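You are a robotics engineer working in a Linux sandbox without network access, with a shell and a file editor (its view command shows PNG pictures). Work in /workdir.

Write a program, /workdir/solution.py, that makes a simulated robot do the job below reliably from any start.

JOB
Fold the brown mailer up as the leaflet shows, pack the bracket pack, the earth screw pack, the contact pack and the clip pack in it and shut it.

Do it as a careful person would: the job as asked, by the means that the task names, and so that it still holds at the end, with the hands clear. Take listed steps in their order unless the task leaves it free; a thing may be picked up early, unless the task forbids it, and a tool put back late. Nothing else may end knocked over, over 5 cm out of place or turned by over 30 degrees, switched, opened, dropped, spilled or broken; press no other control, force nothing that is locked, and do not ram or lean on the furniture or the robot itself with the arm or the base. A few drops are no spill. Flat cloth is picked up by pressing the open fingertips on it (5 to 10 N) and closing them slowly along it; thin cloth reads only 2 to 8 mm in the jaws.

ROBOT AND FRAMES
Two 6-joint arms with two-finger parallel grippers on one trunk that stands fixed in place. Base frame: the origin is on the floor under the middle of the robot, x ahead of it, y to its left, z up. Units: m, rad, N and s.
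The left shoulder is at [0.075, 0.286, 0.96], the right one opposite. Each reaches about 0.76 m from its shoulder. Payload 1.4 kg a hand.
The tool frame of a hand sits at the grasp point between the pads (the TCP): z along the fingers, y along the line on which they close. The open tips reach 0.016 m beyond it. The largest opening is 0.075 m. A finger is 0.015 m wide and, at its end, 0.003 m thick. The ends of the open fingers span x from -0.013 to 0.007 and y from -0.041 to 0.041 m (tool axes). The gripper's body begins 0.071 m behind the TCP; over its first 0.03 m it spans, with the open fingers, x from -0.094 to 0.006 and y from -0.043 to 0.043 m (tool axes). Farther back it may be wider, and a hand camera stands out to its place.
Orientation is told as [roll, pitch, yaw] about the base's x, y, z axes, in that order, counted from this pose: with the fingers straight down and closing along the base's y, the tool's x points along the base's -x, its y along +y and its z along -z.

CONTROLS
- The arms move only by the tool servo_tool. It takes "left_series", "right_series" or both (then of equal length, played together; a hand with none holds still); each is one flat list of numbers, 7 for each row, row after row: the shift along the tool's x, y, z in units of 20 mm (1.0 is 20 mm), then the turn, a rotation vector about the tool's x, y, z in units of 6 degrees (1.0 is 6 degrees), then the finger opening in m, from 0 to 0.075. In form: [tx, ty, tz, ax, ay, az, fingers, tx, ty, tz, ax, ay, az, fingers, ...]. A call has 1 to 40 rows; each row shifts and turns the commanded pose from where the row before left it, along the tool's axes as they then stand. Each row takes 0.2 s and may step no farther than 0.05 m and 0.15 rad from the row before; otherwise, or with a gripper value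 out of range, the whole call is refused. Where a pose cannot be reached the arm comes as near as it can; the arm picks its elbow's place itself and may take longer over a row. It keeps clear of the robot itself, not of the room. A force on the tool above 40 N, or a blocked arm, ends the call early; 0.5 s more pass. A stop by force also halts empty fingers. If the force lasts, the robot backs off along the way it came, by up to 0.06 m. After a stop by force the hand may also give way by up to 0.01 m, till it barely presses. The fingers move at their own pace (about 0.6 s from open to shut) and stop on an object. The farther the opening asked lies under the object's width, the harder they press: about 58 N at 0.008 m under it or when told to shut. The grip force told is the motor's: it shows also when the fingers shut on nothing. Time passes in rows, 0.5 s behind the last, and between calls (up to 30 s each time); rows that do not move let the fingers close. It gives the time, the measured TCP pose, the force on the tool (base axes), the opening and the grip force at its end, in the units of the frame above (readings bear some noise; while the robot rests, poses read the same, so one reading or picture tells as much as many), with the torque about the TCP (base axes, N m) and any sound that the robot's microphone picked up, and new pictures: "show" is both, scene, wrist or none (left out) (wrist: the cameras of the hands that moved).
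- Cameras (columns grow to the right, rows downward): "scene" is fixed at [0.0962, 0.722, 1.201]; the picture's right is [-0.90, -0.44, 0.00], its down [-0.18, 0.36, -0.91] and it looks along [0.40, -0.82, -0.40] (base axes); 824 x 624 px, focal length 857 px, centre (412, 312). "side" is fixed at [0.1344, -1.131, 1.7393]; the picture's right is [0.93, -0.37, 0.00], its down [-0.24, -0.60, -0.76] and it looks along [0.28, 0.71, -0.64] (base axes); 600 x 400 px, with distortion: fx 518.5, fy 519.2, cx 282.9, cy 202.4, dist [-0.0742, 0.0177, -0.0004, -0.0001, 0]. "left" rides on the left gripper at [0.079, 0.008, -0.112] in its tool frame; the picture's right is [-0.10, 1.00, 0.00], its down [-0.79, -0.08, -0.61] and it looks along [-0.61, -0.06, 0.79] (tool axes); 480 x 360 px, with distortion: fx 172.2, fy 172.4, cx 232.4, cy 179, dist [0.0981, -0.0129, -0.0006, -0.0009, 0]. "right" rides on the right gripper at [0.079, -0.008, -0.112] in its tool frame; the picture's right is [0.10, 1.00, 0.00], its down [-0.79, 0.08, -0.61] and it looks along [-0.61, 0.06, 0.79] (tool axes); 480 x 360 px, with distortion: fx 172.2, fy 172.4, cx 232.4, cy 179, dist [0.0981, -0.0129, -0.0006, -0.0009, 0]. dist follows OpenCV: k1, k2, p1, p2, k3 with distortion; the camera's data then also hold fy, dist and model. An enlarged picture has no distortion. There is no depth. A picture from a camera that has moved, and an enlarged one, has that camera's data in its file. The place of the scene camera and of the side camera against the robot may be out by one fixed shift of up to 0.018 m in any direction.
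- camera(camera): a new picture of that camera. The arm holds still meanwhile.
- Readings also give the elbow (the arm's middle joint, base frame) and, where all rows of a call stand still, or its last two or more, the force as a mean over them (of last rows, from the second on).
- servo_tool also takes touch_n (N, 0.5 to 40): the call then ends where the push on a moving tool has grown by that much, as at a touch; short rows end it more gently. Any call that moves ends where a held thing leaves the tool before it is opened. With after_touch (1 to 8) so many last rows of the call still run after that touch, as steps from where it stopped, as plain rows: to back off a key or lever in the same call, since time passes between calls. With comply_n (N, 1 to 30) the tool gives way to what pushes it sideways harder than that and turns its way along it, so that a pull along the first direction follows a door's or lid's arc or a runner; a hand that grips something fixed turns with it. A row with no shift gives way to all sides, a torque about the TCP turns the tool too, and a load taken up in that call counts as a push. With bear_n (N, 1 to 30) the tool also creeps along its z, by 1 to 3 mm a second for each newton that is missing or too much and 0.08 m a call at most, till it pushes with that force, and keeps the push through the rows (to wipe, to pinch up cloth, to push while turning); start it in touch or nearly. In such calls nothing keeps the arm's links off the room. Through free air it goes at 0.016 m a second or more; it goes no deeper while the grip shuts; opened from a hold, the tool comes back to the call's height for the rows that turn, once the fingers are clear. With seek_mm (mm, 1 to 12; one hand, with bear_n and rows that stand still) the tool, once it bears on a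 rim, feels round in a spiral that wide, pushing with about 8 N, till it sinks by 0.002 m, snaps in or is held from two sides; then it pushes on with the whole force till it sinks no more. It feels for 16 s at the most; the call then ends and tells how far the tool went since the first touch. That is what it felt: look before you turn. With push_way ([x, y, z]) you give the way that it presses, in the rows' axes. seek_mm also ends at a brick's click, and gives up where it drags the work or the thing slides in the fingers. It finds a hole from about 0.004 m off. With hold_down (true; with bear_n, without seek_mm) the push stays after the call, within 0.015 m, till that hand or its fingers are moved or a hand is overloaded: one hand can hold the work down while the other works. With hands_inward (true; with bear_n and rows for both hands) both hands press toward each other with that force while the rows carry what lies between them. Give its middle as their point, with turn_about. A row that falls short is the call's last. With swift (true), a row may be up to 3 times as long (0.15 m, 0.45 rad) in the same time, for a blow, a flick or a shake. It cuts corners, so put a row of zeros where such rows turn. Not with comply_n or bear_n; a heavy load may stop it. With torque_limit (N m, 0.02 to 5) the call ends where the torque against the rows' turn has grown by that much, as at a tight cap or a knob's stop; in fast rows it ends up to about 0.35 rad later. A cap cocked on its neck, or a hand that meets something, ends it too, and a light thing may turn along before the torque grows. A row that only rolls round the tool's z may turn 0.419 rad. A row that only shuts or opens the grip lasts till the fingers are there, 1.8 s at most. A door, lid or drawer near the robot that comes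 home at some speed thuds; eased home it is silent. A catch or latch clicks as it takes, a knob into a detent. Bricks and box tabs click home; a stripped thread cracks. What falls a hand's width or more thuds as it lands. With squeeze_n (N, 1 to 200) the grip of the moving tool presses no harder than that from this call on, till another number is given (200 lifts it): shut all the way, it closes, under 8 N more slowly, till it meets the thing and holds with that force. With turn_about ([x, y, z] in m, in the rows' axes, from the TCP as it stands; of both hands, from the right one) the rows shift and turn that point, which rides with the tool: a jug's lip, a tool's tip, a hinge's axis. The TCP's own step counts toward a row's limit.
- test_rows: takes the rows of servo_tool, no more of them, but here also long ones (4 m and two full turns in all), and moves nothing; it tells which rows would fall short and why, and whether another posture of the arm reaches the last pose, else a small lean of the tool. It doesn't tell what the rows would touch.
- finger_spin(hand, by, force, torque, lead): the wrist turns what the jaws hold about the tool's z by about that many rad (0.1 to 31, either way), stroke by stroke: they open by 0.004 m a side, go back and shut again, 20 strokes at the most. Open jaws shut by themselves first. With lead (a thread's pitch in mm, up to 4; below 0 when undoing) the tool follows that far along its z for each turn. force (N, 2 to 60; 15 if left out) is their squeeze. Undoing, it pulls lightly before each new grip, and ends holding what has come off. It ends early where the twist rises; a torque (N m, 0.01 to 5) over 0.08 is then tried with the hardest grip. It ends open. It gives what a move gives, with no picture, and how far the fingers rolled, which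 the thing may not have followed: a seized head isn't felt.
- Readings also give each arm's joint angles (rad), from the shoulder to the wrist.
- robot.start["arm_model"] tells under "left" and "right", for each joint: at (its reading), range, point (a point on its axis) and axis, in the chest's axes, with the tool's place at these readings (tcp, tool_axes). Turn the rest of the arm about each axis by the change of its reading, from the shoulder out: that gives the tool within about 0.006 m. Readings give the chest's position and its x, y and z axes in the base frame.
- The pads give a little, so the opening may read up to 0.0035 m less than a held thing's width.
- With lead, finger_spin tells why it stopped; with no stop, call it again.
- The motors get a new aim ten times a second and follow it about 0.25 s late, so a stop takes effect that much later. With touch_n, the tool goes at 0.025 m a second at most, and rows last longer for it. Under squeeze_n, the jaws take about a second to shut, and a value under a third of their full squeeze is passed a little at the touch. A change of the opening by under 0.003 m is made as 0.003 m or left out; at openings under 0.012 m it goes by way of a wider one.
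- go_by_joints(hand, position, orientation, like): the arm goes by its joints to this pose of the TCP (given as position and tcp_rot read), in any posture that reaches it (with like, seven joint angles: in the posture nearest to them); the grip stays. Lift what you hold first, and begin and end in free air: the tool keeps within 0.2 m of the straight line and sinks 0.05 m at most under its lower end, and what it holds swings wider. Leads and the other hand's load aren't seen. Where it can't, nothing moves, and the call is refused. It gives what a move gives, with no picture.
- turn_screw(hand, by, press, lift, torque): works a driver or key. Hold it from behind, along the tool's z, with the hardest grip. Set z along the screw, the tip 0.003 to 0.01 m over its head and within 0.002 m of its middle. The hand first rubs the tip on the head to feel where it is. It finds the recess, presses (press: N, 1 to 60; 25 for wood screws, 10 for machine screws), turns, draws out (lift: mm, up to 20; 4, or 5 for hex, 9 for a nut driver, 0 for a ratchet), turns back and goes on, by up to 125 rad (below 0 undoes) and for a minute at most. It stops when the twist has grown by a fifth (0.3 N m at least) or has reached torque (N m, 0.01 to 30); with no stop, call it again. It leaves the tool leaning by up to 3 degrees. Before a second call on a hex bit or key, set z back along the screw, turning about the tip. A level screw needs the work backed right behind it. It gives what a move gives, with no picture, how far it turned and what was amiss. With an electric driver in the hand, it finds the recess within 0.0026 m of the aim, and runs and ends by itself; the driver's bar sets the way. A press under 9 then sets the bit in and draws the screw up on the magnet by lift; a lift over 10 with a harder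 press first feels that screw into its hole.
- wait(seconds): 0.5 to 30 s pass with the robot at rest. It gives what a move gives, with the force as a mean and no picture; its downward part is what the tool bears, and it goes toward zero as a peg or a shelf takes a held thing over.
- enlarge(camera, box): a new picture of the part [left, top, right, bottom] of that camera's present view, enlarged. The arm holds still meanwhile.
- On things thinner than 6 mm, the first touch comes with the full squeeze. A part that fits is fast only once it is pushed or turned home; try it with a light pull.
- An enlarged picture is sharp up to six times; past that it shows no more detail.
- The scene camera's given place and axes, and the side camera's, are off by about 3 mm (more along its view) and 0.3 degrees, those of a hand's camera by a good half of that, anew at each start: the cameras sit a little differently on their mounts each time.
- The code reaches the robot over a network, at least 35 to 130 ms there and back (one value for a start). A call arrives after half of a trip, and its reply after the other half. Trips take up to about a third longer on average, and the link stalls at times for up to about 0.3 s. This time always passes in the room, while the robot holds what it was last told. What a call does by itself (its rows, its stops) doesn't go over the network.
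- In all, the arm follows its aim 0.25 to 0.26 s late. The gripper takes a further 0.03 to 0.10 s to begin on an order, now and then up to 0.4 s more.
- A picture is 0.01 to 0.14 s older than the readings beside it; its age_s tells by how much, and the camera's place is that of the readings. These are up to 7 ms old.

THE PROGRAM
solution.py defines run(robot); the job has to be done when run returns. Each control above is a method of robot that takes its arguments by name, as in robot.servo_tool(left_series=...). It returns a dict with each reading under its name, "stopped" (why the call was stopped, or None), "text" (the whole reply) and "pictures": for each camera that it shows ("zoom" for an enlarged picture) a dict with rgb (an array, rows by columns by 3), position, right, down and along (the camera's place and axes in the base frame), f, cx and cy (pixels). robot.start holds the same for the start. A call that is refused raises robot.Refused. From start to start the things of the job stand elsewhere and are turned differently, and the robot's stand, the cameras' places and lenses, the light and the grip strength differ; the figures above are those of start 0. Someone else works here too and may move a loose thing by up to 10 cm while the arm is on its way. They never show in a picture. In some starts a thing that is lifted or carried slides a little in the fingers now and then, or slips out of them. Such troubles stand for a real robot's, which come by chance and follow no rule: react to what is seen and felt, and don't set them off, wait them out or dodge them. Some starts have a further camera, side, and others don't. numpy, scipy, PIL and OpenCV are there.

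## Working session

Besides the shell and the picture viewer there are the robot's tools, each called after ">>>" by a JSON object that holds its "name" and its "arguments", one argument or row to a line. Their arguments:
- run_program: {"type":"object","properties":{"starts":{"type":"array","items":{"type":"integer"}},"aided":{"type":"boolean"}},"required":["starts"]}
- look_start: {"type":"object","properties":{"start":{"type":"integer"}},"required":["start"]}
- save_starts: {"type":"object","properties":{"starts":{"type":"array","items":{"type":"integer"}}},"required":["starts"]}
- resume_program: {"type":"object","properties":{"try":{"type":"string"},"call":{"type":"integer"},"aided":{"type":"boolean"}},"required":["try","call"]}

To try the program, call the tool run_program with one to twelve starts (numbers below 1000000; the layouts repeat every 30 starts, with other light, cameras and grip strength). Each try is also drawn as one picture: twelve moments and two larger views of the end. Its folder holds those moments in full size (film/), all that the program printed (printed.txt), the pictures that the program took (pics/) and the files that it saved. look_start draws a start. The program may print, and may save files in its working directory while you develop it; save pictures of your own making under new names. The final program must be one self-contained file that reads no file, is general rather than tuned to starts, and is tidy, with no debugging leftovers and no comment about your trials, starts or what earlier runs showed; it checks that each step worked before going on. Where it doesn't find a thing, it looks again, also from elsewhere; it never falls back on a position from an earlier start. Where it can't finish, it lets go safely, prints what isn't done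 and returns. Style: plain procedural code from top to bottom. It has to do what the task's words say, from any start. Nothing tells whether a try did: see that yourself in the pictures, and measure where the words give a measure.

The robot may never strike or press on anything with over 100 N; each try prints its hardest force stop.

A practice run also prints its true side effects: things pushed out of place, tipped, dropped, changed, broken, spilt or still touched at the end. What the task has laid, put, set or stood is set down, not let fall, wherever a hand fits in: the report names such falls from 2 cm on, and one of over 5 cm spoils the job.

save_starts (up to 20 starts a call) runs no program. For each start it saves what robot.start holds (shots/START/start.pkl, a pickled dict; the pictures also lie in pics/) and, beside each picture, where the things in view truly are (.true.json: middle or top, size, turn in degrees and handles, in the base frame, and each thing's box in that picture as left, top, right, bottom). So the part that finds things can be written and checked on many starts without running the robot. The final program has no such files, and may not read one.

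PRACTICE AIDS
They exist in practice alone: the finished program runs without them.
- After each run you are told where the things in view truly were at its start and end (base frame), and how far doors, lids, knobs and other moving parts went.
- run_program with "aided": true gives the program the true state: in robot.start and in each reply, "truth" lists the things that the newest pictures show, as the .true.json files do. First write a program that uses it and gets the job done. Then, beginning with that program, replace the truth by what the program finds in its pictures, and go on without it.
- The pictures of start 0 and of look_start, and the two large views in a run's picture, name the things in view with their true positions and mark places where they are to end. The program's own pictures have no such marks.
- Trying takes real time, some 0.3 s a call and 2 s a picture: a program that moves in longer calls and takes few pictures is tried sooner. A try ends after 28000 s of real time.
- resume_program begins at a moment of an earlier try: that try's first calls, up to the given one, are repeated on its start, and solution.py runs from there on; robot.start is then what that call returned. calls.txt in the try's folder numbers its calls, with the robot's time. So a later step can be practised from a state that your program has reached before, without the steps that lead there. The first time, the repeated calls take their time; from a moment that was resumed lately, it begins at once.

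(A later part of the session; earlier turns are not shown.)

>>> {"name": "run_program", "arguments": {
  "starts": [173,174,175,176,177,178,179,186,193,195,196,197],
  "aided": false
}}

```text
start 173: the program ran to its end; ended at 1144 s after 614 calls; force stops 0; side effects: none; picture: runs/072_start173/film.png
truly, at the start (base frame, m): brown mailer middle [0.352, -0.01, 0.741], turned -85.0 degrees; bracket pack middle [0.356, 0.395, 0.752], turned -71.0 degrees; brown mailer inside top [0.356, -0.01, 0.743], turned -85.0 degrees; earth screw pack middle [0.414, 0.287, 0.749], turned -92.0 degrees; contact pack middle [0.285, -0.48, 0.75], turned -82.0 degrees; clip pack middle [0.502, -0.225, 0.749], turned 70.0 degrees; brown mailer left wall top middle [0.336, 0.159, 0.741], turned to 0.0 degrees (shut 90.0, open 0.0); brown mailer left inner wall middle [0.333, 0.193, 0.741], turned to 0.0 degrees (shut 90.0, open 0.0); brown mailer left outer wall middle [0.339, 0.124, 0.741], turned to 0.0 degrees (shut 90.0, open 0.0); brown mailer left front ear middle [0.249, 0.108, 0.741], turned to -0.0 degrees (shut 90.0, open 0.0); brown mailer left back ear middle [0.431, 0.125, 0.741], turned to 0.0 degrees (shut 90.0, open 0.0); brown mailer front wall middle [0.259, -0.019, 0.741], turned to 0.0 degrees (shut 90.0, open 0.0); brown mailer back wall middle [0.445, -0.001, 0.741], turned to -0.0 degrees (shut 90.0, open 0.0); brown mailer left lid wing middle [0.526, 0.122, 0.741], turned to 0.0 degrees (shut 90.0, open 0.0); brown mailer right inner wall middle [0.371, -0.213, 0.741], turned to 0.0 degrees (shut 90.0, open 0.0); brown mailer lid middle [0.535, 0.007, 0.741], turned to -0.0 degrees (shut 90.0, open 0.0)
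truly, at the end (base frame, m): brown mailer middle [0.424, -0.034, 0.741], turned -89.0 degrees; bracket pack middle [0.463, -0.032, 0.755], turned 90.0 degrees; earth screw pack middle [0.414, 0.016, 0.752], turned -180.0 degrees; contact pack middle [0.409, -0.036, 0.753], turned 1.0 degrees; clip pack middle [0.416, -0.085, 0.752], turned 2.0 degrees; brown mailer right wall top middle [0.426, -0.134, 0.805], turned to 83.1 degrees (shut 90.0, open 0.0); brown mailer right front ear middle [0.392, -0.135, 0.772], turned to 89.5 degrees (shut 90.0, open 0.0); brown mailer right outer wall middle [0.426, -0.137, 0.773], turned to 89.6 degrees (shut 90.0, open 0.0); brown mailer right inner wall middle [0.426, -0.13, 0.774], turned to 96.2 degrees (shut 90.0, open 0.0); brown mailer right lid wing middle [0.426, -0.125, 0.779], turned to 92.3 degrees (shut 90.0, open 0.0); brown mailer right back ear middle [0.46, -0.133, 0.771], turned to 89.6 degrees (shut 90.0, open 0.0); brown mailer left wall top middle [0.423, 0.066, 0.805], turned to 79.2 degrees (shut 90.0, open 0.0); brown mailer left front ear middle [0.388, 0.065, 0.772], turned to 89.6 degrees (shut 90.0, open 0.0); brown mailer left outer wall middle [0.422, 0.07, 0.773], turned to 89.7 degrees (shut 90.0, open 0.0); brown mailer left inner wall middle [0.423, 0.062, 0.775], turned to 100.1 degrees (shut 90.0, open 0.0); leaflet middle [0.663, -0.394, 0.883], turned -90.0 degrees
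truly, parts that move: brown mailer left wall top turns from 90 (shut) to 0 (open) degrees: 0 at the start, -0.3 to 94.6 on the way, 79.2 at the end; brown mailer left inner wall turns from 90 (shut) to 0 (open) degrees: 0 at the start, -0.3 to 113 on the way, 100.1 at the end; brown mailer left outer wall turns from 90 (shut) to 0 (open) degrees: 0 at the start, 0 to 90.4 on the way, 89.7 at the end; brown mailer left front ear turns from 90 (shut) to 0 (open) degrees: -0 at the start, -1.3 to 150.2 on the way, 89.6 at the end; brown mailer left back ear turns from 90 (shut) to 0 (open) degrees: 0 at the start, -49.1 to 145.1 on the way, 89.6 at the end; brown mailer front wall turns from 90 (shut) to 0 (open) degrees: 0 at the start, 0 to 134.9 on the way, 89.2 at the end; brown mailer back wall turns from 90 (shut) to 0 (open) degrees: -0 at the start, -0 to 153.9 on the way, 91.2 at the end; brown mailer left lid wing turns from 90 (shut) to 0 (open) degrees: 0 at the start, 0 to 167 on the way, 94.1 at the end
The mailer is folded, packed and shut.

start 174: the program ran to its end; ended at 1070 s after 574 calls; force stops 0; side effects: none; picture: runs/072_start174/film.png
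truly, at the start (base frame, m): brown mailer middle [0.398, 0.05, 0.741], turned -99.0 degrees; bracket pack middle [0.396, 0.438, 0.752], turned -159.0 degrees; brown mailer inside top [0.402, 0.05, 0.743], turned -99.0 degrees; earth screw pack middle [0.48, 0.346, 0.749], turned 135.0 degrees; contact pack middle [0.325, -0.294, 0.75], turned 144.0 degrees; clip pack middle [0.493, -0.268, 0.749], turned -131.0 degrees; brown mailer right front ear middle [0.288, -0.062, 0.741], turned to -0.0 degrees (shut 90.0, open 0.0); brown mailer left front ear middle [0.326, 0.19, 0.741], turned to -0.0 degrees (shut 90.0, open 0.0); brown mailer right outer wall middle [0.378, -0.083, 0.741], turned to 0.0 degrees (shut 90.0, open 0.0); brown mailer right wall top middle [0.372, -0.117, 0.741], turned to 0.0 degrees (shut 90.0, open 0.0); brown mailer right inner wall middle [0.367, -0.151, 0.741], turned to 0.0 degrees (shut 90.0, open 0.0); brown mailer front wall middle [0.306, 0.064, 0.741], turned to 0.0 degrees (shut 90.0, open 0.0); brown mailer left outer wall middle [0.418, 0.184, 0.741], turned to 0.0 degrees (shut 90.0, open 0.0); brown mailer left wall top middle [0.423, 0.218, 0.741], turned to 0.0 degrees (shut 90.0, open 0.0); brown mailer left inner wall middle [0.429, 0.252, 0.741], turned to 0.0 degrees (shut 90.0, open 0.0); brown mailer right back ear middle [0.469, -0.089, 0.741], turned to 0.0 degrees (shut 90.0, open 0.0)
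truly, at the end (base frame, m): brown mailer middle [0.422, -0.024, 0.741], turned -88.0 degrees; bracket pack middle [0.461, -0.023, 0.755], turned 93.0 degrees; brown mailer inside top [0.426, -0.024, 0.743], turned -88.0 degrees; earth screw pack middle [0.409, 0.025, 0.752], turned -179.0 degrees; contact pack middle [0.41, -0.027, 0.753], turned -174.0 degrees; clip pack middle [0.414, -0.075, 0.752], turned -176.0 degrees; brown mailer right wall top middle [0.426, -0.125, 0.805], turned to 85.7 degrees (shut 90.0, open 0.0); brown mailer right front ear middle [0.392, -0.126, 0.772], turned to 89.5 degrees (shut 90.0, open 0.0); brown mailer right outer wall middle [0.426, -0.128, 0.773], turned to 89.6 degrees (shut 90.0, open 0.0); brown mailer right inner wall middle [0.426, -0.121, 0.774], turned to 93.6 degrees (shut 90.0, open 0.0); brown mailer right lid wing middle [0.426, -0.115, 0.779], turned to 93.9 degrees (shut 90.0, open 0.0); brown mailer right back ear middle [0.46, -0.123, 0.771], turned to 89.6 degrees (shut 90.0, open 0.0); brown mailer left wall top middle [0.418, 0.076, 0.805], turned to 81.0 degrees (shut 90.0, open 0.0); brown mailer left front ear middle [0.384, 0.074, 0.772], turned to 89.5 degrees (shut 90.0, open 0.0); brown mailer left outer wall middle [0.418, 0.079, 0.773], turned to 89.6 degrees (shut 90.0, open 0.0); brown mailer left inner wall middle [0.418, 0.072, 0.775], turned to 98.3 degrees (shut 90.0, open 0.0)
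truly, parts that move: brown mailer right front ear turns from 90 (shut) to 0 (open) degrees: -0 at the start, -6 to 144.2 on the way, 89.5 at the end; brown mailer left front ear turns from 90 (shut) to 0 (open) degrees: -0 at the start, -6 to 145.6 on the way, 89.5 at the end; brown mailer right outer wall turns from 90 (shut) to 0 (open) degrees: 0 at the start, 0 to 90.5 on the way, 89.6 at the end; brown mailer right wall top turns from 90 (shut) to 0 (open) degrees: 0 at the start, -0.5 to 99.1 on the way, 85.7 at the end; brown mailer right inner wall turns from 90 (shut) to 0 (open) degrees: 0 at the start, 0 to 112.9 on the way, 93.6 at the end; brown mailer front wall turns from 90 (shut) to 0 (open) degrees: 0 at the start, 0 to 137.7 on the way, 89.2 at the end; brown mailer left outer wall turns from 90 (shut) to 0 (open) degrees: 0 at the start, 0 to 90.4 on the way, 89.6 at the end; brown mailer left wall top turns from 90 (shut) to 0 (open) degrees: 0 at the start, -0.3 to 98.9 on the way, 81 at the end
The mailer is folded, packed and shut.

start 175: the program ran to its end; ended at 1108 s after 625 calls; force stops 0; side effects: none; picture: runs/072_start175/film.png
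truly, at the start (base frame, m): brown mailer middle [0.406, 0.064, 0.741], turned -96.0 degrees; bracket pack middle [0.315, 0.321, 0.752], turned -75.0 degrees; brown mailer inside top [0.41, 0.063, 0.743], turned -96.0 degrees; earth screw pack middle [0.541, 0.273, 0.749], turned 126.0 degrees; contact pack middle [0.513, -0.215, 0.75], turned -177.0 degrees; clip pack middle [0.512, -0.3, 0.749], turned 0.0 degrees; brown mailer left front ear middle [0.328, 0.2, 0.741], turned to -0.0 degrees (shut 90.0, open 0.0); brown mailer left outer wall middle [0.42, 0.198, 0.741], turned to 0.0 degrees (shut 90.0, open 0.0); brown mailer left wall top middle [0.424, 0.233, 0.741], turned to 0.0 degrees (shut 90.0, open 0.0); brown mailer left inner wall middle [0.428, 0.267, 0.741], turned to 0.0 degrees (shut 90.0, open 0.0); brown mailer front wall middle [0.314, 0.074, 0.741], turned to 0.0 degrees (shut 90.0, open 0.0); brown mailer left back ear middle [0.511, 0.181, 0.741], turned to 0.0 degrees (shut 90.0, open 0.0); brown mailer back wall middle [0.499, 0.054, 0.741], turned to -0.0 degrees (shut 90.0, open 0.0); brown mailer right front ear middle [0.302, -0.053, 0.741], turned to -0.0 degrees (shut 90.0, open 0.0); brown mailer left lid wing middle [0.603, 0.159, 0.741], turned to 0.0 degrees (shut 90.0, open 0.0); brown mailer right outer wall middle [0.392, -0.07, 0.741], turned to 0.0 degrees (shut 90.0, open 0.0)
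truly, at the end (base frame, m): brown mailer middle [0.413, -0.037, 0.741], turned -89.0 degrees; bracket pack middle [0.448, -0.031, 0.755], turned -90.0 degrees; brown mailer inside top [0.417, -0.037, 0.743], turned -89.0 degrees; earth screw pack middle [0.401, 0.011, 0.752], turned -179.0 degrees; contact pack middle [0.398, -0.042, 0.753], turned -179.0 degrees; brown mailer right wall top middle [0.414, -0.137, 0.804], turned to 92.8 degrees (shut 90.0, open 0.0); brown mailer right outer wall middle [0.414, -0.14, 0.773], turned to 89.6 degrees (shut 90.0, open 0.0); brown mailer right inner wall middle [0.414, -0.133, 0.773], turned to 86.5 degrees (shut 90.0, open 0.0); brown mailer right lid wing middle [0.414, -0.128, 0.779], turned to 92.4 degrees (shut 90.0, open 0.0); brown mailer right back ear middle [0.448, -0.136, 0.771], turned to 89.6 degrees (shut 90.0, open 0.0); brown mailer left wall top middle [0.411, 0.063, 0.805], turned to 80.3 degrees (shut 90.0, open 0.0); brown mailer left front ear middle [0.377, 0.063, 0.772], turned to 89.5 degrees (shut 90.0, open 0.0); brown mailer left outer wall middle [0.411, 0.067, 0.773], turned to 89.6 degrees (shut 90.0, open 0.0); brown mailer left inner wall middle [0.411, 0.06, 0.775], turned to 98.9 degrees (shut 90.0, open 0.0); brown mailer left lid wing middle [0.411, 0.054, 0.779], turned to 92.9 degrees (shut 90.0, open 0.0); brown mailer front wall middle [0.351, -0.038, 0.773], turned to 89.2 degrees (shut 90.0, open 0.0)
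truly, parts that move: brown mailer left front ear turns from 90 (shut) to 0 (open) degrees: -0 at the start, -5.2 to 151.9 on the way, 89.5 at the end; brown mailer left outer wall turns from 90 (shut) to 0 (open) degrees: 0 at the start, -1 to 90.4 on the way, 89.6 at the end; brown mailer left wall top turns from 90 (shut) to 0 (open) degrees: 0 at the start, -0.2 to 99.1 on the way, 80.3 at the end; brown mailer left inner wall turns from 90 (shut) to 0 (open) degrees: 0 at the start, -0.2 to 114 on the way, 98.9 at the end; brown mailer front wall turns from 90 (shut) to 0 (open) degrees: 0 at the start, 0 to 137.3 on the way, 89.2 at the end; brown mailer left back ear turns from 90 (shut) to 0 (open) degrees: 0 at the start, -48.6 to 150.5 on the way, 89.6 at the end; brown mailer back wall turns from 90 (shut) to 0 (open) degrees: -0 at the start, -0 to 154 on the way, 91.2 at the end; brown mailer right front ear turns from 90 (shut) to 0 (open) degrees: -0 at the start, -5.2 to 146.2 on the way, 89.5 at the end
The mailer is folded, packed and shut.

start 176: the program ran to its end; ended at 1155 s after 633 calls; force stops 1, the hardest at 41 N; side effects: none; picture: runs/072_start176/film.png
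truly, at the start (base frame, m): brown mailer middle [0.307, -0.092, 0.741], turned -112.0 degrees; bracket pack middle [0.358, 0.329, 0.752], turned 25.0 degrees; brown mailer inside top [0.311, -0.093, 0.743], turned -112.0 degrees; earth screw pack middle [0.268, 0.166, 0.749], turned 89.0 degrees; contact pack middle [0.307, -0.366, 0.75], turned -24.0 degrees; clip pack middle [0.326, -0.548, 0.749], turned 161.0 degrees; brown mailer left front ear middle [0.269, 0.06, 0.741], turned to -0.0 degrees (shut 90.0, open 0.0); brown mailer right back ear middle [0.346, -0.244, 0.741], turned to 0.0 degrees (shut 90.0, open 0.0); brown mailer left outer wall middle [0.357, 0.034, 0.741], turned to 0.0 degrees (shut 90.0, open 0.0); brown mailer right wall top middle [0.245, -0.25, 0.741], turned to 0.0 degrees (shut 90.0, open 0.0); brown mailer right outer wall middle [0.258, -0.218, 0.741], turned to 0.0 degrees (shut 90.0, open 0.0); brown mailer left wall top middle [0.37, 0.066, 0.741], turned to 0.0 degrees (shut 90.0, open 0.0); brown mailer right lid wing middle [0.437, -0.267, 0.741], turned to 0.0 degrees (shut 90.0, open 0.0); brown mailer right inner wall middle [0.232, -0.282, 0.741], turned to 0.0 degrees (shut 90.0, open 0.0); brown mailer front wall middle [0.221, -0.058, 0.741], turned to 0.0 degrees (shut 90.0, open 0.0); brown mailer left inner wall middle [0.382, 0.098, 0.741], turned to 0.0 degrees (shut 90.0, open 0.0)
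truly, at the end (base frame, m): brown mailer middle [0.42, -0.036, 0.741], turned -89.0 degrees; brown mailer inside top [0.424, -0.036, 0.743], turned -89.0 degrees; contact pack middle [0.407, -0.038, 0.753], turned 1.0 degrees; clip pack middle [0.41, -0.087, 0.752], turned -179.0 degrees; brown mailer right wall top middle [0.422, -0.136, 0.804], turned to 92.8 degrees (shut 90.0, open 0.0); brown mailer right outer wall middle [0.422, -0.139, 0.773], turned to 89.6 degrees (shut 90.0, open 0.0); brown mailer right inner wall middle [0.422, -0.132, 0.773], turned to 86.5 degrees (shut 90.0, open 0.0); brown mailer right lid wing middle [0.422, -0.127, 0.779], turned to 92.6 degrees (shut 90.0, open 0.0); brown mailer right back ear middle [0.456, -0.135, 0.771], turned to 89.6 degrees (shut 90.0, open 0.0); brown mailer left wall top middle [0.418, 0.064, 0.805], turned to 81.7 degrees (shut 90.0, open 0.0); brown mailer left front ear middle [0.384, 0.064, 0.772], turned to 89.5 degrees (shut 90.0, open 0.0); brown mailer left outer wall middle [0.418, 0.068, 0.773], turned to 89.6 degrees (shut 90.0, open 0.0); leaflet middle [0.614, -0.509, 0.883], turned -88.0 degrees; brown mailer left inner wall middle [0.419, 0.061, 0.774], turned to 97.5 degrees (shut 90.0, open 0.0); brown mailer left lid wing middle [0.419, 0.054, 0.779], turned to 95.1 degrees (shut 90.0, open 0.0); brown mailer left back ear middle [0.452, 0.065, 0.771], turned to 89.6 degrees (shut 90.0, open 0.0)
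truly, parts that move: brown mailer left front ear turns from 90 (shut) to 0 (open) degrees: -0 at the start, -5.7 to 154.3 on the way, 89.5 at the end; brown mailer right back ear turns from 90 (shut) to 0 (open) degrees: 0 at the start, -19.7 to 155.2 on the way, 89.6 at the end; brown mailer left outer wall turns from 90 (shut) to 0 (open) degrees: 0 at the start, -0.6 to 90.5 on the way, 89.6 at the end; brown mailer right wall top turns from 90 (shut) to 0 (open) degrees: 0 at the start, -0.5 to 99.2 on the way, 92.8 at the end; brown mailer right outer wall turns from 90 (shut) to 0 (open) degrees: 0 at the start, 0 to 90.4 on the way, 89.6 at the end; brown mailer left wall top turns from 90 (shut) to 0 (open) degrees: 0 at the start, -0.3 to 90.7 on the way, 81.7 at the end; brown mailer right lid wing turns from 90 (shut) to 0 (open) degrees: 0 at the start, -5.6 to 166.2 on the way, 92.6 at the end; brown mailer right inner wall turns from 90 (shut) to 0 (open) degrees: 0 at the start, 0 to 111.4 on the way, 86.5 at the end
The mailer is folded, packed and shut.

start 177: the program ran to its end; ended at 1059 s after 574 calls; force stops 0; side effects: none; picture: runs/072_start177/film.png
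truly, at the start (base frame, m): brown mailer middle [0.404, 0.021, 0.741], turned -45.0 degrees; bracket pack middle [0.337, 0.386, 0.752], turned -68.0 degrees; brown mailer inside top [0.407, 0.024, 0.743], turned -45.0 degrees; earth screw pack middle [0.445, 0.342, 0.749], turned 129.0 degrees; contact pack middle [0.393, -0.264, 0.75], turned -64.0 degrees; clip pack middle [0.521, -0.327, 0.749], turned -46.0 degrees; brown mailer left back ear middle [0.379, 0.176, 0.741], turned to 0.0 degrees (shut 90.0, open 0.0); brown mailer front wall middle [0.338, -0.044, 0.741], turned to 0.0 degrees (shut 90.0, open 0.0); brown mailer left wall top middle [0.284, 0.142, 0.741], turned to 0.0 degrees (shut 90.0, open 0.0); brown mailer left outer wall middle [0.309, 0.117, 0.741], turned to 0.0 degrees (shut 90.0, open 0.0); brown mailer left inner wall middle [0.26, 0.166, 0.741], turned to 0.0 degrees (shut 90.0, open 0.0); brown mailer left lid wing middle [0.454, 0.234, 0.741], turned to 0.0 degrees (shut 90.0, open 0.0); brown mailer right front ear middle [0.429, -0.134, 0.741], turned to -0.0 degrees (shut 90.0, open 0.0); brown mailer left front ear middle [0.249, 0.047, 0.741], turned to -0.0 degrees (shut 90.0, open 0.0); brown mailer back wall middle [0.47, 0.087, 0.741], turned to -0.0 degrees (shut 90.0, open 0.0); brown mailer right outer wall middle [0.499, -0.074, 0.741], turned to 0.0 degrees (shut 90.0, open 0.0)
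truly, at the end (base frame, m): brown mailer middle [0.417, -0.028, 0.741], turned -88.0 degrees; bracket pack middle [0.455, -0.029, 0.755], turned 92.0 degrees; brown mailer inside top [0.421, -0.028, 0.743], turned -88.0 degrees; earth screw pack middle [0.404, 0.019, 0.752], turned -180.0 degrees; contact pack middle [0.405, -0.028, 0.753], turned 4.0 degrees; clip pack middle [0.407, -0.077, 0.752], turned 3.0 degrees; brown mailer right wall top middle [0.421, -0.128, 0.805], turned to 87.5 degrees (shut 90.0, open 0.0); brown mailer right front ear middle [0.387, -0.13, 0.772], turned to 89.5 degrees (shut 90.0, open 0.0); brown mailer right outer wall middle [0.421, -0.132, 0.773], turned to 89.6 degrees (shut 90.0, open 0.0); brown mailer right inner wall middle [0.421, -0.125, 0.774], turned to 91.8 degrees (shut 90.0, open 0.0); brown mailer right lid wing middle [0.421, -0.119, 0.779], turned to 93.4 degrees (shut 90.0, open 0.0); brown mailer right back ear middle [0.454, -0.127, 0.771], turned to 89.6 degrees (shut 90.0, open 0.0); brown mailer left wall top middle [0.414, 0.072, 0.805], turned to 81.1 degrees (shut 90.0, open 0.0); brown mailer left front ear middle [0.379, 0.071, 0.772], turned to 89.5 degrees (shut 90.0, open 0.0); brown mailer left outer wall middle [0.414, 0.075, 0.773], turned to 89.6 degrees (shut 90.0, open 0.0); brown mailer left inner wall middle [0.414, 0.068, 0.775], turned to 98.2 degrees (shut 90.0, open 0.0)
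truly, parts that move: brown mailer left back ear turns from 90 (shut) to 0 (open) degrees: 0 at the start, -48.1 to 148.8 on the way, 89.6 at the end; brown mailer front wall turns from 90 (shut) to 0 (open) degrees: 0 at the start, 0 to 134.9 on the way, 89.2 at the end; brown mailer left wall top turns from 90 (shut) to 0 (open) degrees: 0 at the start, -0.3 to 99 on the way, 81.1 at the end; brown mailer left outer wall turns from 90 (shut) to 0 (open) degrees: 0 at the start, 0 to 90.5 on the way, 89.6 at the end; brown mailer left inner wall turns from 90 (shut) to 0 (open) degrees: 0 at the start, -0.4 to 114 on the way, 98.2 at the end; brown mailer left lid wing turns from 90 (shut) to 0 (open) degrees: 0 at the start, -0.4 to 169.6 on the way, 95.1 at the end; brown mailer right front ear turns from 90 (shut) to 0 (open) degrees: -0 at the start, -1.2 to 149.4 on the way, 89.5 at the end; brown mailer left front ear turns from 90 (shut) to 0 (open) degrees: -0 at the start, -1.2 to 151.1 on the way, 89.5 at the end
The mailer is folded, packed and shut.

start 178: the program ran to its end; ended at 1173 s after 629 calls; force stops 1, the hardest at 40 N; side effects: none; picture: runs/072_start178/film.png
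truly, at the start (base frame, m): brown mailer middle [0.442, -0.031, 0.741], turned 136.0 degrees; bracket pack middle [0.358, 0.249, 0.752], turned 76.0 degrees; brown mailer inside top [0.439, -0.034, 0.743], turned 136.0 degrees; earth screw pack middle [0.465, 0.184, 0.749], turned -60.0 degrees; contact pack middle [0.433, -0.356, 0.75], turned 122.0 degrees; clip pack middle [0.488, -0.544, 0.749], turned 151.0 degrees; brown mailer right wall top middle [0.319, 0.086, 0.741], turned to 0.0 degrees (shut 90.0, open 0.0); brown mailer right outer wall middle [0.344, 0.062, 0.741], turned to 0.0 degrees (shut 90.0, open 0.0); brown mailer right inner wall middle [0.294, 0.11, 0.741], turned to 0.0 degrees (shut 90.0, open 0.0); brown mailer right back ear middle [0.286, -0.009, 0.741], turned to 0.0 degrees (shut 90.0, open 0.0); brown mailer right front ear middle [0.413, 0.123, 0.741], turned to -0.0 degrees (shut 90.0, open 0.0); brown mailer back wall middle [0.378, -0.098, 0.741], turned to -0.0 degrees (shut 90.0, open 0.0); brown mailer right lid wing middle [0.23, -0.086, 0.741], turned to 0.0 degrees (shut 90.0, open 0.0); brown mailer front wall middle [0.506, 0.036, 0.741], turned to 0.0 degrees (shut 90.0, open 0.0); brown mailer tuck flap middle [0.254, -0.228, 0.741], turned to -0.0 degrees (shut 90.0, open 0.0); brown mailer lid middle [0.315, -0.165, 0.741], turned to -0.0 degrees (shut 90.0, open 0.0)
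truly, at the end (base frame, m): brown mailer middle [0.422, -0.038, 0.741], turned -90.0 degrees; bracket pack middle [0.461, -0.036, 0.755], turned -90.0 degrees; brown mailer inside top [0.426, -0.038, 0.743], turned -90.0 degrees; earth screw pack middle [0.409, 0.012, 0.752], turned 1.0 degrees; contact pack middle [0.411, -0.04, 0.753], turned 180.0 degrees; clip pack middle [0.409, -0.088, 0.752], turned -180.0 degrees; brown mailer right wall top middle [0.421, -0.138, 0.804], turned to 92.4 degrees (shut 90.0, open 0.0); brown mailer right front ear middle [0.387, -0.138, 0.772], turned to 89.5 degrees (shut 90.0, open 0.0); brown mailer right outer wall middle [0.421, -0.141, 0.773], turned to 89.6 degrees (shut 90.0, open 0.0); brown mailer right inner wall middle [0.421, -0.134, 0.773], turned to 86.9 degrees (shut 90.0, open 0.0); brown mailer right lid wing middle [0.421, -0.128, 0.779], turned to 93.7 degrees (shut 90.0, open 0.0); brown mailer right back ear middle [0.454, -0.138, 0.771], turned to 89.6 degrees (shut 90.0, open 0.0); brown mailer left wall top middle [0.422, 0.062, 0.805], turned to 82.5 degrees (shut 90.0, open 0.0); brown mailer left front ear middle [0.388, 0.063, 0.772], turned to 89.5 degrees (shut 90.0, open 0.0); brown mailer left outer wall middle [0.422, 0.066, 0.773], turned to 89.6 degrees (shut 90.0, open 0.0); brown mailer left inner wall middle [0.422, 0.059, 0.774], turned to 96.8 degrees (shut 90.0, open 0.0)
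truly, parts that move: brown mailer right wall top turns from 90 (shut) to 0 (open) degrees: 0 at the start, -0.4 to 98.9 on the way, 92.4 at the end; brown mailer right outer wall turns from 90 (shut) to 0 (open) degrees: 0 at the start, 0 to 90.4 on the way, 89.6 at the end; brown mailer right inner wall turns from 90 (shut) to 0 (open) degrees: 0 at the start, 0 to 114.4 on the way, 86.9 at the end; brown mailer right back ear turns from 90 (shut) to 0 (open) degrees: 0 at the start, -20.1 to 149.8 on the way, 89.6 at the end; brown mailer right front ear turns from 90 (shut) to 0 (open) degrees: -0 at the start, -1.7 to 149.3 on the way, 89.5 at the end; brown mailer back wall turns from 90 (shut) to 0 (open) degrees: -0 at the start, -0 to 153 on the way, 91.2 at the end; brown mailer right lid wing turns from 90 (shut) to 0 (open) degrees: 0 at the start, -1.5 to 167.5 on the way, 93.7 at the end; brown mailer front wall turns from 90 (shut) to 0 (open) degrees: 0 at the start, 0 to 135.1 on the way, 89.2 at the end
The mailer is folded, packed and shut.

start 179: the program ran to its end; ended at 1122 s after 633 calls; force stops 0; side effects: none; picture: runs/072_start179/film.png
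truly, at the start (base frame, m): brown mailer middle [0.422, 0.025, 0.741], turned -112.0 degrees; bracket pack middle [0.555, 0.38, 0.752], turned -14.0 degrees; brown mailer inside top [0.426, 0.024, 0.743], turned -112.0 degrees; earth screw pack middle [0.619, 0.2, 0.749], turned 131.0 degrees; contact pack middle [0.56, -0.332, 0.75], turned -146.0 degrees; clip pack middle [0.484, -0.233, 0.749], turned -4.0 degrees; brown mailer front wall middle [0.336, 0.06, 0.741], turned to 0.0 degrees (shut 90.0, open 0.0); brown mailer left front ear middle [0.385, 0.178, 0.741], turned to -0.0 degrees (shut 90.0, open 0.0); brown mailer left outer wall middle [0.473, 0.151, 0.741], turned to 0.0 degrees (shut 90.0, open 0.0); brown mailer left wall top middle [0.486, 0.183, 0.741], turned to 0.0 degrees (shut 90.0, open 0.0); brown mailer right front ear middle [0.289, -0.058, 0.741], turned to -0.0 degrees (shut 90.0, open 0.0); brown mailer left inner wall middle [0.498, 0.215, 0.741], turned to 0.0 degrees (shut 90.0, open 0.0); brown mailer right outer wall middle [0.372, -0.1, 0.741], turned to 0.0 degrees (shut 90.0, open 0.0); brown mailer back wall middle [0.508, -0.009, 0.741], turned to -0.0 degrees (shut 90.0, open 0.0); brown mailer left back ear middle [0.555, 0.109, 0.741], turned to 0.0 degrees (shut 90.0, open 0.0); brown mailer right wall top middle [0.359, -0.132, 0.741], turned to 0.0 degrees (shut 90.0, open 0.0)
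truly, at the end (base frame, m): brown mailer middle [0.42, -0.03, 0.741], turned -88.0 degrees; bracket pack middle [0.456, -0.025, 0.755], turned -89.0 degrees; brown mailer inside top [0.424, -0.03, 0.743], turned -88.0 degrees; earth screw pack middle [0.407, 0.019, 0.752], turned -178.0 degrees; contact pack middle [0.405, -0.031, 0.753], turned -176.0 degrees; clip pack middle [0.411, -0.083, 0.752], turned 2.0 degrees; brown mailer right wall top middle [0.424, -0.13, 0.805], turned to 87.1 degrees (shut 90.0, open 0.0); brown mailer right front ear middle [0.389, -0.131, 0.772], turned to 89.5 degrees (shut 90.0, open 0.0); brown mailer right outer wall middle [0.424, -0.133, 0.773], turned to 89.6 degrees (shut 90.0, open 0.0); brown mailer right inner wall middle [0.423, -0.126, 0.774], turned to 92.3 degrees (shut 90.0, open 0.0); brown mailer right lid wing middle [0.423, -0.121, 0.779], turned to 92.4 degrees (shut 90.0, open 0.0); brown mailer right back ear middle [0.457, -0.129, 0.771], turned to 89.6 degrees (shut 90.0, open 0.0); brown mailer left wall top middle [0.416, 0.07, 0.805], turned to 80.0 degrees (shut 90.0, open 0.0); brown mailer left front ear middle [0.382, 0.069, 0.772], turned to 89.5 degrees (shut 90.0, open 0.0); brown mailer left outer wall middle [0.416, 0.073, 0.773], turned to 89.6 degrees (shut 90.0, open 0.0); brown mailer left inner wall middle [0.416, 0.066, 0.775], turned to 99.3 degrees (shut 90.0, open 0.0)
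truly, parts that move: brown mailer front wall turns from 90 (shut) to 0 (open) degrees: 0 at the start, 0 to 136.4 on the way, 89.2 at the end; brown mailer left front ear turns from 90 (shut) to 0 (open) degrees: -0 at the start, -3.6 to 148.2 on the way, 89.5 at the end; brown mailer left outer wall turns from 90 (shut) to 0 (open) degrees: 0 at the start, -1.6 to 90.5 on the way, 89.6 at the end; brown mailer left wall top turns from 90 (shut) to 0 (open) degrees: 0 at the start, -0.2 to 95.3 on the way, 80 at the end; brown mailer right front ear turns from 90 (shut) to 0 (open) degrees: -0 at the start, -3.6 to 152.1 on the way, 89.5 at the end; brown mailer left inner wall turns from 90 (shut) to 0 (open) degrees: 0 at the start, 0 to 113.1 on the way, 99.3 at the end; brown mailer right outer wall turns from 90 (shut) to 0 (open) degrees: 0 at the start, 0 to 90.4 on the way, 89.6 at the end; brown mailer back wall turns from 90 (shut) to 0 (open) degrees: -0 at the start, -0.1 to 152.2 on the way, 91.2 at the end
The mailer is folded, packed and shut.

start 186: the program ran to its end; ended at 1101 s after 600 calls; force stops 0; side effects: none; picture: runs/072_start186/film.png
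truly, at the start (base frame, m): brown mailer middle [0.377, -0.044, 0.741], turned -79.0 degrees; bracket pack middle [0.428, 0.373, 0.752], turned 152.0 degrees; brown mailer inside top [0.381, -0.043, 0.743], turned -79.0 degrees; earth screw pack middle [0.471, 0.213, 0.749], turned 98.0 degrees; contact pack middle [0.315, -0.369, 0.75], turned 47.0 degrees; clip pack middle [0.292, -0.293, 0.749], turned 5.0 degrees; brown mailer right front ear middle [0.311, -0.187, 0.741], turned to -0.0 degrees (shut 90.0, open 0.0); brown mailer front wall middle [0.286, -0.062, 0.741], turned to 0.0 degrees (shut 90.0, open 0.0); brown mailer right outer wall middle [0.403, -0.177, 0.741], turned to 0.0 degrees (shut 90.0, open 0.0); brown mailer left front ear middle [0.263, 0.064, 0.741], turned to -0.0 degrees (shut 90.0, open 0.0); brown mailer right wall top middle [0.409, -0.211, 0.741], turned to 0.0 degrees (shut 90.0, open 0.0); brown mailer left outer wall middle [0.352, 0.088, 0.741], turned to 0.0 degrees (shut 90.0, open 0.0); brown mailer left wall top middle [0.345, 0.123, 0.741], turned to 0.0 degrees (shut 90.0, open 0.0); brown mailer right inner wall middle [0.416, -0.245, 0.741], turned to 0.0 degrees (shut 90.0, open 0.0); brown mailer left inner wall middle [0.339, 0.156, 0.741], turned to 0.0 degrees (shut 90.0, open 0.0); brown mailer right back ear middle [0.491, -0.152, 0.741], turned to 0.0 degrees (shut 90.0, open 0.0)
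truly, at the end (base frame, m): brown mailer middle [0.429, -0.038, 0.741], turned -90.0 degrees; bracket pack middle [0.468, -0.035, 0.755], turned 90.0 degrees; brown mailer inside top [0.433, -0.038, 0.743], turned -90.0 degrees; earth screw pack middle [0.416, 0.012, 0.752], turned 179.0 degrees; contact pack middle [0.419, -0.04, 0.753], turned -1.0 degrees; clip pack middle [0.418, -0.089, 0.752], turned 180.0 degrees; brown mailer right wall top middle [0.429, -0.138, 0.804], turned to 92.9 degrees (shut 90.0, open 0.0); brown mailer right front ear middle [0.394, -0.138, 0.772], turned to 89.5 degrees (shut 90.0, open 0.0); brown mailer right outer wall middle [0.429, -0.141, 0.773], turned to 89.6 degrees (shut 90.0, open 0.0); brown mailer right inner wall middle [0.429, -0.134, 0.773], turned to 86.5 degrees (shut 90.0, open 0.0); brown mailer right lid wing middle [0.429, -0.129, 0.779], turned to 92.9 degrees (shut 90.0, open 0.0); brown mailer right back ear middle [0.462, -0.138, 0.771], turned to 89.6 degrees (shut 90.0, open 0.0); brown mailer left wall top middle [0.43, 0.062, 0.805], turned to 81.0 degrees (shut 90.0, open 0.0); brown mailer left front ear middle [0.395, 0.063, 0.772], turned to 89.5 degrees (shut 90.0, open 0.0); brown mailer left outer wall middle [0.43, 0.066, 0.773], turned to 89.6 degrees (shut 90.0, open 0.0); brown mailer left inner wall middle [0.43, 0.059, 0.775], turned to 98.2 degrees (shut 90.0, open 0.0)
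truly, parts that move: brown mailer right front ear turns from 90 (shut) to 0 (open) degrees: -0 at the start, -8.2 to 151.5 on the way, 89.5 at the end; brown mailer front wall turns from 90 (shut) to 0 (open) degrees: 0 at the start, 0 to 138.8 on the way, 89.2 at the end; brown mailer right outer wall turns from 90 (shut) to 0 (open) degrees: 0 at the start, 0 to 90.4 on the way, 89.6 at the end; brown mailer left front ear turns from 90 (shut) to 0 (open) degrees: -0 at the start, -8.2 to 151.9 on the way, 89.5 at the end; brown mailer right wall top turns from 90 (shut) to 0 (open) degrees: 0 at the start, -0.5 to 99.5 on the way, 92.9 at the end; brown mailer left outer wall turns from 90 (shut) to 0 (open) degrees: 0 at the start, -0.6 to 90.4 on the way, 89.6 at the end; brown mailer left wall top turns from 90 (shut) to 0 (open) degrees: 0 at the start, -0.3 to 98.6 on the way, 81 at the end; brown mailer right inner wall turns from 90 (shut) to 0 (open) degrees: 0 at the start, 0 to 115.1 on the way, 86.5 at the end
The mailer is folded, packed and shut.

start 193: the program ran to its end; ended at 1118 s after 615 calls; force stops 0; side effects: none; picture: runs/072_start193/film.png
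truly, at the start (base frame, m): brown mailer middle [0.428, 0.031, 0.741], turned 170.0 degrees; bracket pack middle [0.273, 0.365, 0.752], turned -37.0 degrees; brown mailer inside top [0.428, 0.027, 0.743], turned 170.0 degrees; earth screw pack middle [0.489, 0.254, 0.749], turned 31.0 degrees; contact pack middle [0.43, -0.35, 0.75], turned -104.0 degrees; clip pack middle [0.409, -0.465, 0.749], turned 108.0 degrees; brown mailer right lid wing middle [0.283, -0.133, 0.741], turned to 0.0 degrees (shut 90.0, open 0.0); brown mailer right front ear middle [0.318, 0.143, 0.741], turned to -0.0 degrees (shut 90.0, open 0.0); brown mailer lid middle [0.397, -0.151, 0.741], turned to -0.0 degrees (shut 90.0, open 0.0); brown mailer right back ear middle [0.287, -0.038, 0.741], turned to 0.0 degrees (shut 90.0, open 0.0); brown mailer right outer wall middle [0.295, 0.053, 0.741], turned to 0.0 degrees (shut 90.0, open 0.0); brown mailer right wall top middle [0.261, 0.059, 0.741], turned to 0.0 degrees (shut 90.0, open 0.0); brown mailer tuck flap middle [0.382, -0.238, 0.741], turned to -0.0 degrees (shut 90.0, open 0.0); brown mailer back wall middle [0.413, -0.061, 0.741], turned to -0.0 degrees (shut 90.0, open 0.0); brown mailer right inner wall middle [0.227, 0.065, 0.741], turned to 0.0 degrees (shut 90.0, open 0.0); brown mailer front wall middle [0.444, 0.122, 0.741], turned to 0.0 degrees (shut 90.0, open 0.0)
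truly, at the end (base frame, m): brown mailer middle [0.423, -0.029, 0.741], turned -88.0 degrees; bracket pack middle [0.463, -0.028, 0.755], turned -88.0 degrees; brown mailer inside top [0.427, -0.029, 0.743], turned -88.0 degrees; earth screw pack middle [0.408, 0.02, 0.752], turned -1.0 degrees; contact pack middle [0.413, -0.029, 0.753], turned -176.0 degrees; clip pack middle [0.413, -0.082, 0.752], turned -177.0 degrees; brown mailer right wall top middle [0.427, -0.129, 0.805], turned to 86.9 degrees (shut 90.0, open 0.0); brown mailer right front ear middle [0.392, -0.13, 0.772], turned to 89.5 degrees (shut 90.0, open 0.0); brown mailer right outer wall middle [0.427, -0.133, 0.773], turned to 89.6 degrees (shut 90.0, open 0.0); brown mailer right lid wing middle [0.427, -0.121, 0.779], turned to 89.1 degrees (shut 90.0, open 0.0); brown mailer right inner wall middle [0.427, -0.125, 0.774], turned to 92.4 degrees (shut 90.0, open 0.0); leaflet middle [0.628, -0.384, 0.883], turned -95.0 degrees; brown mailer right back ear middle [0.46, -0.128, 0.771], turned to 89.6 degrees (shut 90.0, open 0.0); brown mailer left wall top middle [0.42, 0.071, 0.805], turned to 80.0 degrees (shut 90.0, open 0.0); brown mailer left front ear middle [0.386, 0.07, 0.772], turned to 89.6 degrees (shut 90.0, open 0.0); brown mailer left outer wall middle [0.42, 0.074, 0.773], turned to 89.6 degrees (shut 90.0, open 0.0)
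truly, parts that move: brown mailer right lid wing turns from 90 (shut) to 0 (open) degrees: 0 at the start, -1.8 to 156.2 on the way, 89.1 at the end; brown mailer right front ear turns from 90 (shut) to 0 (open) degrees: -0 at the start, -7.1 to 143.6 on the way, 89.5 at the end; brown mailer lid turns from 90 (shut) to 0 (open) degrees: -0 at the start, -32.3 to 91 on the way, 91 at the end; brown mailer right back ear turns from 90 (shut) to 0 (open) degrees: 0 at the start, -23.4 to 159.8 on the way, 89.6 at the end; brown mailer right outer wall turns from 90 (shut) to 0 (open) degrees: 0 at the start, 0 to 90.4 on the way, 89.6 at the end; brown mailer right wall top turns from 90 (shut) to 0 (open) degrees: 0 at the start, -0.4 to 98.8 on the way, 86.9 at the end; brown mailer tuck flap turns from 90 (shut) to 0 (open) degrees: -0 at the start, -1.8 to 129.7 on the way, 88.6 at the end; brown mailer back wall turns from 90 (shut) to 0 (open) degrees: -0 at the start, -0 to 154.7 on the way, 91.2 at the end
The mailer is folded, packed and shut.

start 195: the program ran to its end; ended at 1152 s after 635 calls; force stops 0; side effects: none; picture: runs/072_start195/film.png
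truly, at the start (base frame, m): brown mailer middle [0.321, -0.011, 0.741], turned -97.0 degrees; bracket pack middle [0.215, 0.449, 0.752], turned -86.0 degrees; brown mailer inside top [0.325, -0.011, 0.743], turned -97.0 degrees; earth screw pack middle [0.39, 0.341, 0.749], turned 63.0 degrees; contact pack middle [0.346, -0.305, 0.75], turned -23.0 degrees; clip pack middle [0.22, -0.306, 0.749], turned 160.0 degrees; brown mailer left outer wall middle [0.338, 0.123, 0.741], turned to 0.0 degrees (shut 90.0, open 0.0); brown mailer right back ear middle [0.396, -0.149, 0.741], turned to 0.0 degrees (shut 90.0, open 0.0); brown mailer left wall top middle [0.343, 0.158, 0.741], turned to 0.0 degrees (shut 90.0, open 0.0); brown mailer right outer wall middle [0.304, -0.144, 0.741], turned to 0.0 degrees (shut 90.0, open 0.0); brown mailer left front ear middle [0.246, 0.128, 0.741], turned to -0.0 degrees (shut 90.0, open 0.0); brown mailer right wall top middle [0.299, -0.179, 0.741], turned to 0.0 degrees (shut 90.0, open 0.0); brown mailer left inner wall middle [0.347, 0.192, 0.741], turned to 0.0 degrees (shut 90.0, open 0.0); brown mailer right inner wall middle [0.295, -0.213, 0.741], turned to 0.0 degrees (shut 90.0, open 0.0); brown mailer left back ear middle [0.428, 0.104, 0.741], turned to 0.0 degrees (shut 90.0, open 0.0); brown mailer right lid wing middle [0.49, -0.149, 0.741], turned to 0.0 degrees (shut 90.0, open 0.0)
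truly, at the end (base frame, m): brown mailer middle [0.428, -0.037, 0.741], turned -89.0 degrees; bracket pack middle [0.466, -0.036, 0.755], turned 90.0 degrees; earth screw pack middle [0.417, 0.013, 0.752], turned 1.0 degrees; contact pack middle [0.415, -0.036, 0.753], turned 3.0 degrees; clip pack middle [0.419, -0.086, 0.752], turned 1.0 degrees; brown mailer right wall top middle [0.429, -0.137, 0.804], turned to 92.8 degrees (shut 90.0, open 0.0); brown mailer right outer wall middle [0.429, -0.141, 0.773], turned to 89.6 degrees (shut 90.0, open 0.0); leaflet middle [0.609, -0.363, 0.883], turned -93.0 degrees; brown mailer right inner wall middle [0.429, -0.134, 0.773], turned to 86.5 degrees (shut 90.0, open 0.0); brown mailer right lid wing middle [0.429, -0.128, 0.779], turned to 93.2 degrees (shut 90.0, open 0.0); brown mailer right back ear middle [0.463, -0.137, 0.771], turned to 89.6 degrees (shut 90.0, open 0.0); brown mailer left wall top middle [0.427, 0.063, 0.805], turned to 83.0 degrees (shut 90.0, open 0.0); brown mailer left front ear middle [0.392, 0.062, 0.772], turned to 89.5 degrees (shut 90.0, open 0.0); brown mailer left outer wall middle [0.427, 0.066, 0.773], turned to 89.6 degrees (shut 90.0, open 0.0); brown mailer left inner wall middle [0.427, 0.059, 0.774], turned to 96.3 degrees (shut 90.0, open 0.0); brown mailer left lid wing middle [0.427, 0.054, 0.779], turned to 91.6 degrees (shut 90.0, open 0.0)
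truly, parts that move: brown mailer left outer wall turns from 90 (shut) to 0 (open) degrees: 0 at the start, -0.6 to 90.4 on the way, 89.6 at the end; brown mailer right back ear turns from 90 (shut) to 0 (open) degrees: 0 at the start, -20 to 149.2 on the way, 89.6 at the end; brown mailer left wall top turns from 90 (shut) to 0 (open) degrees: 0 at the start, -0.3 to 95.8 on the way, 83 at the end; brown mailer right outer wall turns from 90 (shut) to 0 (open) degrees: 0 at the start, 0 to 90.4 on the way, 89.6 at the end; brown mailer left front ear turns from 90 (shut) to 0 (open) degrees: -0 at the start, -6.9 to 150.5 on the way, 89.5 at the end; brown mailer right wall top turns from 90 (shut) to 0 (open) degrees: 0 at the start, -0.5 to 99.2 on the way, 92.8 at the end; brown mailer left inner wall turns from 90 (shut) to 0 (open) degrees: 0 at the start, -0.2 to 113.7 on the way, 96.3 at the end; brown mailer right inner wall turns from 90 (shut) to 0 (open) degrees: 0 at the start, 0 to 110.9 on the way, 86.5 at the end
The mailer is folded, packed and shut.

start 196: the program ran to its end; ended at 1026 s after 586 calls; force stops 1, the hardest at 40 N; side effects: none; picture: runs/072_start196/film.png
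truly, at the start (base frame, m): brown mailer middle [0.348, -0.068, 0.741], turned -85.0 degrees; bracket pack middle [0.337, 0.306, 0.752], turned -11.0 degrees; brown mailer inside top [0.352, -0.068, 0.743], turned -85.0 degrees; earth screw pack middle [0.449, 0.192, 0.749], turned 153.0 degrees; contact pack middle [0.402, -0.473, 0.75], turned 7.0 degrees; clip pack middle [0.321, -0.402, 0.749], turned -31.0 degrees; brown mailer right outer wall middle [0.359, -0.202, 0.741], turned to 0.0 degrees (shut 90.0, open 0.0); brown mailer right wall top middle [0.362, -0.237, 0.741], turned to 0.0 degrees (shut 90.0, open 0.0); brown mailer right front ear middle [0.267, -0.202, 0.741], turned to -0.0 degrees (shut 90.0, open 0.0); brown mailer right inner wall middle [0.365, -0.271, 0.741], turned to 0.0 degrees (shut 90.0, open 0.0); brown mailer left front ear middle [0.247, 0.052, 0.741], turned to -0.0 degrees (shut 90.0, open 0.0); brown mailer right back ear middle [0.45, -0.187, 0.741], turned to 0.0 degrees (shut 90.0, open 0.0); brown mailer left outer wall middle [0.338, 0.067, 0.741], turned to 0.0 degrees (shut 90.0, open 0.0); brown mailer left wall top middle [0.335, 0.101, 0.741], turned to 0.0 degrees (shut 90.0, open 0.0); brown mailer front wall middle [0.256, -0.075, 0.741], turned to 0.0 degrees (shut 90.0, open 0.0); brown mailer left inner wall middle [0.332, 0.136, 0.741], turned to 0.0 degrees (shut 90.0, open 0.0)
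truly, at the end (base frame, m): brown mailer middle [0.417, -0.031, 0.741], turned -87.0 degrees; bracket pack middle [0.453, -0.025, 0.755], turned -89.0 degrees; brown mailer inside top [0.421, -0.031, 0.743], turned -87.0 degrees; earth screw pack middle [0.403, 0.02, 0.752], turned -177.0 degrees; contact pack middle [0.402, -0.033, 0.753], turned 4.0 degrees; clip pack middle [0.408, -0.082, 0.752], turned 3.0 degrees; brown mailer right wall top middle [0.422, -0.131, 0.805], turned to 81.4 degrees (shut 90.0, open 0.0); brown mailer right front ear middle [0.388, -0.133, 0.772], turned to 89.5 degrees (shut 90.0, open 0.0); brown mailer right outer wall middle [0.422, -0.135, 0.773], turned to 89.6 degrees (shut 90.0, open 0.0); brown mailer right inner wall middle [0.422, -0.127, 0.775], turned to 97.9 degrees (shut 90.0, open 0.0); brown mailer right lid wing middle [0.422, -0.122, 0.779], turned to 93.5 degrees (shut 90.0, open 0.0); brown mailer right back ear middle [0.455, -0.13, 0.771], turned to 89.6 degrees (shut 90.0, open 0.0); brown mailer left wall top middle [0.413, 0.069, 0.805], turned to 78.8 degrees (shut 90.0, open 0.0); brown mailer left front ear middle [0.378, 0.067, 0.772], turned to 89.6 degrees (shut 90.0, open 0.0); brown mailer left outer wall middle [0.413, 0.072, 0.773], turned to 89.7 degrees (shut 90.0, open 0.0); brown mailer left inner wall middle [0.413, 0.065, 0.775], turned to 100.4 degrees (shut 90.0, open 0.0)
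truly, parts that move: brown mailer right outer wall turns from 90 (shut) to 0 (open) degrees: 0 at the start, 0 to 90.4 on the way, 89.6 at the end; brown mailer right wall top turns from 90 (shut) to 0 (open) degrees: 0 at the start, -0.5 to 99 on the way, 81.4 at the end; brown mailer right front ear turns from 90 (shut) to 0 (open) degrees: -0 at the start, -5 to 151 on the way, 89.5 at the end; brown mailer right inner wall turns from 90 (shut) to 0 (open) degrees: 0 at the start, 0 to 116.5 on the way, 97.9 at the end; brown mailer left front ear turns from 90 (shut) to 0 (open) degrees: -0 at the start, -5 to 153.3 on the way, 89.6 at the end; brown mailer right back ear turns from 90 (shut) to 0 (open) degrees: 0 at the start, -19.5 to 145.3 on the way, 89.6 at the end; brown mailer left outer wall turns from 90 (shut) to 0 (open) degrees: 0 at the start, 0 to 90.4 on the way, 89.7 at the end; brown mailer left wall top turns from 90 (shut) to 0 (open) degrees: 0 at the start, -0.3 to 91.4 on the way, 78.8 at the end
The mailer is folded, packed and shut.

start 197: the program ran to its end; ended at 1129 s after 629 calls; force stops 0; side effects: none; picture: runs/072_start197/film.png
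truly, at the start (base frame, m): brown mailer middle [0.31, -0.073, 0.741], turned -98.0 degrees; bracket pack middle [0.301, 0.248, 0.752], turned -72.0 degrees; brown mailer inside top [0.314, -0.074, 0.743], turned -98.0 degrees; earth screw pack middle [0.464, 0.187, 0.749], turned 92.0 degrees; contact pack middle [0.316, -0.494, 0.75], turned -16.0 degrees; clip pack middle [0.356, -0.368, 0.749], turned 140.0 degrees; brown mailer left wall top middle [0.334, 0.095, 0.741], turned to 0.0 degrees (shut 90.0, open 0.0); brown mailer left outer wall middle [0.329, 0.061, 0.741], turned to 0.0 degrees (shut 90.0, open 0.0); brown mailer left inner wall middle [0.338, 0.129, 0.741], turned to 0.0 degrees (shut 90.0, open 0.0); brown mailer right inner wall middle [0.281, -0.275, 0.741], turned to 0.0 degrees (shut 90.0, open 0.0); brown mailer right wall top middle [0.286, -0.241, 0.741], turned to 0.0 degrees (shut 90.0, open 0.0); brown mailer left front ear middle [0.237, 0.066, 0.741], turned to -0.0 degrees (shut 90.0, open 0.0); brown mailer right back ear middle [0.383, -0.212, 0.741], turned to 0.0 degrees (shut 90.0, open 0.0); brown mailer left back ear middle [0.418, 0.04, 0.741], turned to 0.0 degrees (shut 90.0, open 0.0); brown mailer right outer wall middle [0.291, -0.207, 0.741], turned to 0.0 degrees (shut 90.0, open 0.0); brown mailer right lid wing middle [0.477, -0.213, 0.741], turned to 0.0 degrees (shut 90.0, open 0.0)
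truly, at the end (base frame, m): brown mailer middle [0.435, -0.048, 0.741], turned -91.0 degrees; bracket pack middle [0.474, -0.049, 0.755], turned -91.0 degrees; brown mailer inside top [0.439, -0.048, 0.743], turned -91.0 degrees; earth screw pack middle [0.423, 0.002, 0.752], turned 178.0 degrees; contact pack middle [0.424, -0.05, 0.753], turned -1.0 degrees; clip pack middle [0.426, -0.098, 0.752], turned -180.0 degrees; brown mailer right wall top middle [0.432, -0.148, 0.805], turned to 83.3 degrees (shut 90.0, open 0.0); brown mailer right outer wall middle [0.432, -0.151, 0.773], turned to 89.6 degrees (shut 90.0, open 0.0); brown mailer right inner wall middle [0.433, -0.144, 0.774], turned to 96.0 degrees (shut 90.0, open 0.0); brown mailer right lid wing middle [0.433, -0.138, 0.779], turned to 93.3 degrees (shut 90.0, open 0.0); leaflet middle [0.599, -0.46, 0.883], turned -87.0 degrees; brown mailer right back ear middle [0.466, -0.149, 0.771], turned to 89.6 degrees (shut 90.0, open 0.0); brown mailer left wall top middle [0.438, 0.053, 0.805], turned to 80.6 degrees (shut 90.0, open 0.0); brown mailer left front ear middle [0.403, 0.053, 0.772], turned to 89.5 degrees (shut 90.0, open 0.0); brown mailer left outer wall middle [0.438, 0.056, 0.773], turned to 89.6 degrees (shut 90.0, open 0.0); brown mailer left inner wall middle [0.438, 0.049, 0.775], turned to 98.6 degrees (shut 90.0, open 0.0)
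truly, parts that move: brown mailer left wall top turns from 90 (shut) to 0 (open) degrees: 0 at the start, -0.3 to 98.3 on the way, 80.6 at the end; brown mailer left outer wall turns from 90 (shut) to 0 (open) degrees: 0 at the start, -0.7 to 90.4 on the way, 89.6 at the end; brown mailer left inner wall turns from 90 (shut) to 0 (open) degrees: 0 at the start, -0.1 to 114.6 on the way, 98.6 at the end; brown mailer right inner wall turns from 90 (shut) to 0 (open) degrees: 0 at the start, 0 to 115.7 on the way, 96 at the end; brown mailer right wall top turns from 90 (shut) to 0 (open) degrees: 0 at the start, -0.4 to 99.7 on the way, 83.3 at the end; brown mailer left front ear turns from 90 (shut) to 0 (open) degrees: -0 at the start, -6.4 to 157 on the way, 89.5 at the end; brown mailer right back ear turns from 90 (shut) to 0 (open) degrees: 0 at the start, -20.8 to 151.1 on the way, 89.6 at the end; brown mailer left back ear turns from 90 (shut) to 0 (open) degrees: 0 at the start, -46.2 to 151.9 on the way, 89.6 at the end
The mailer is folded, packed and shut.
```

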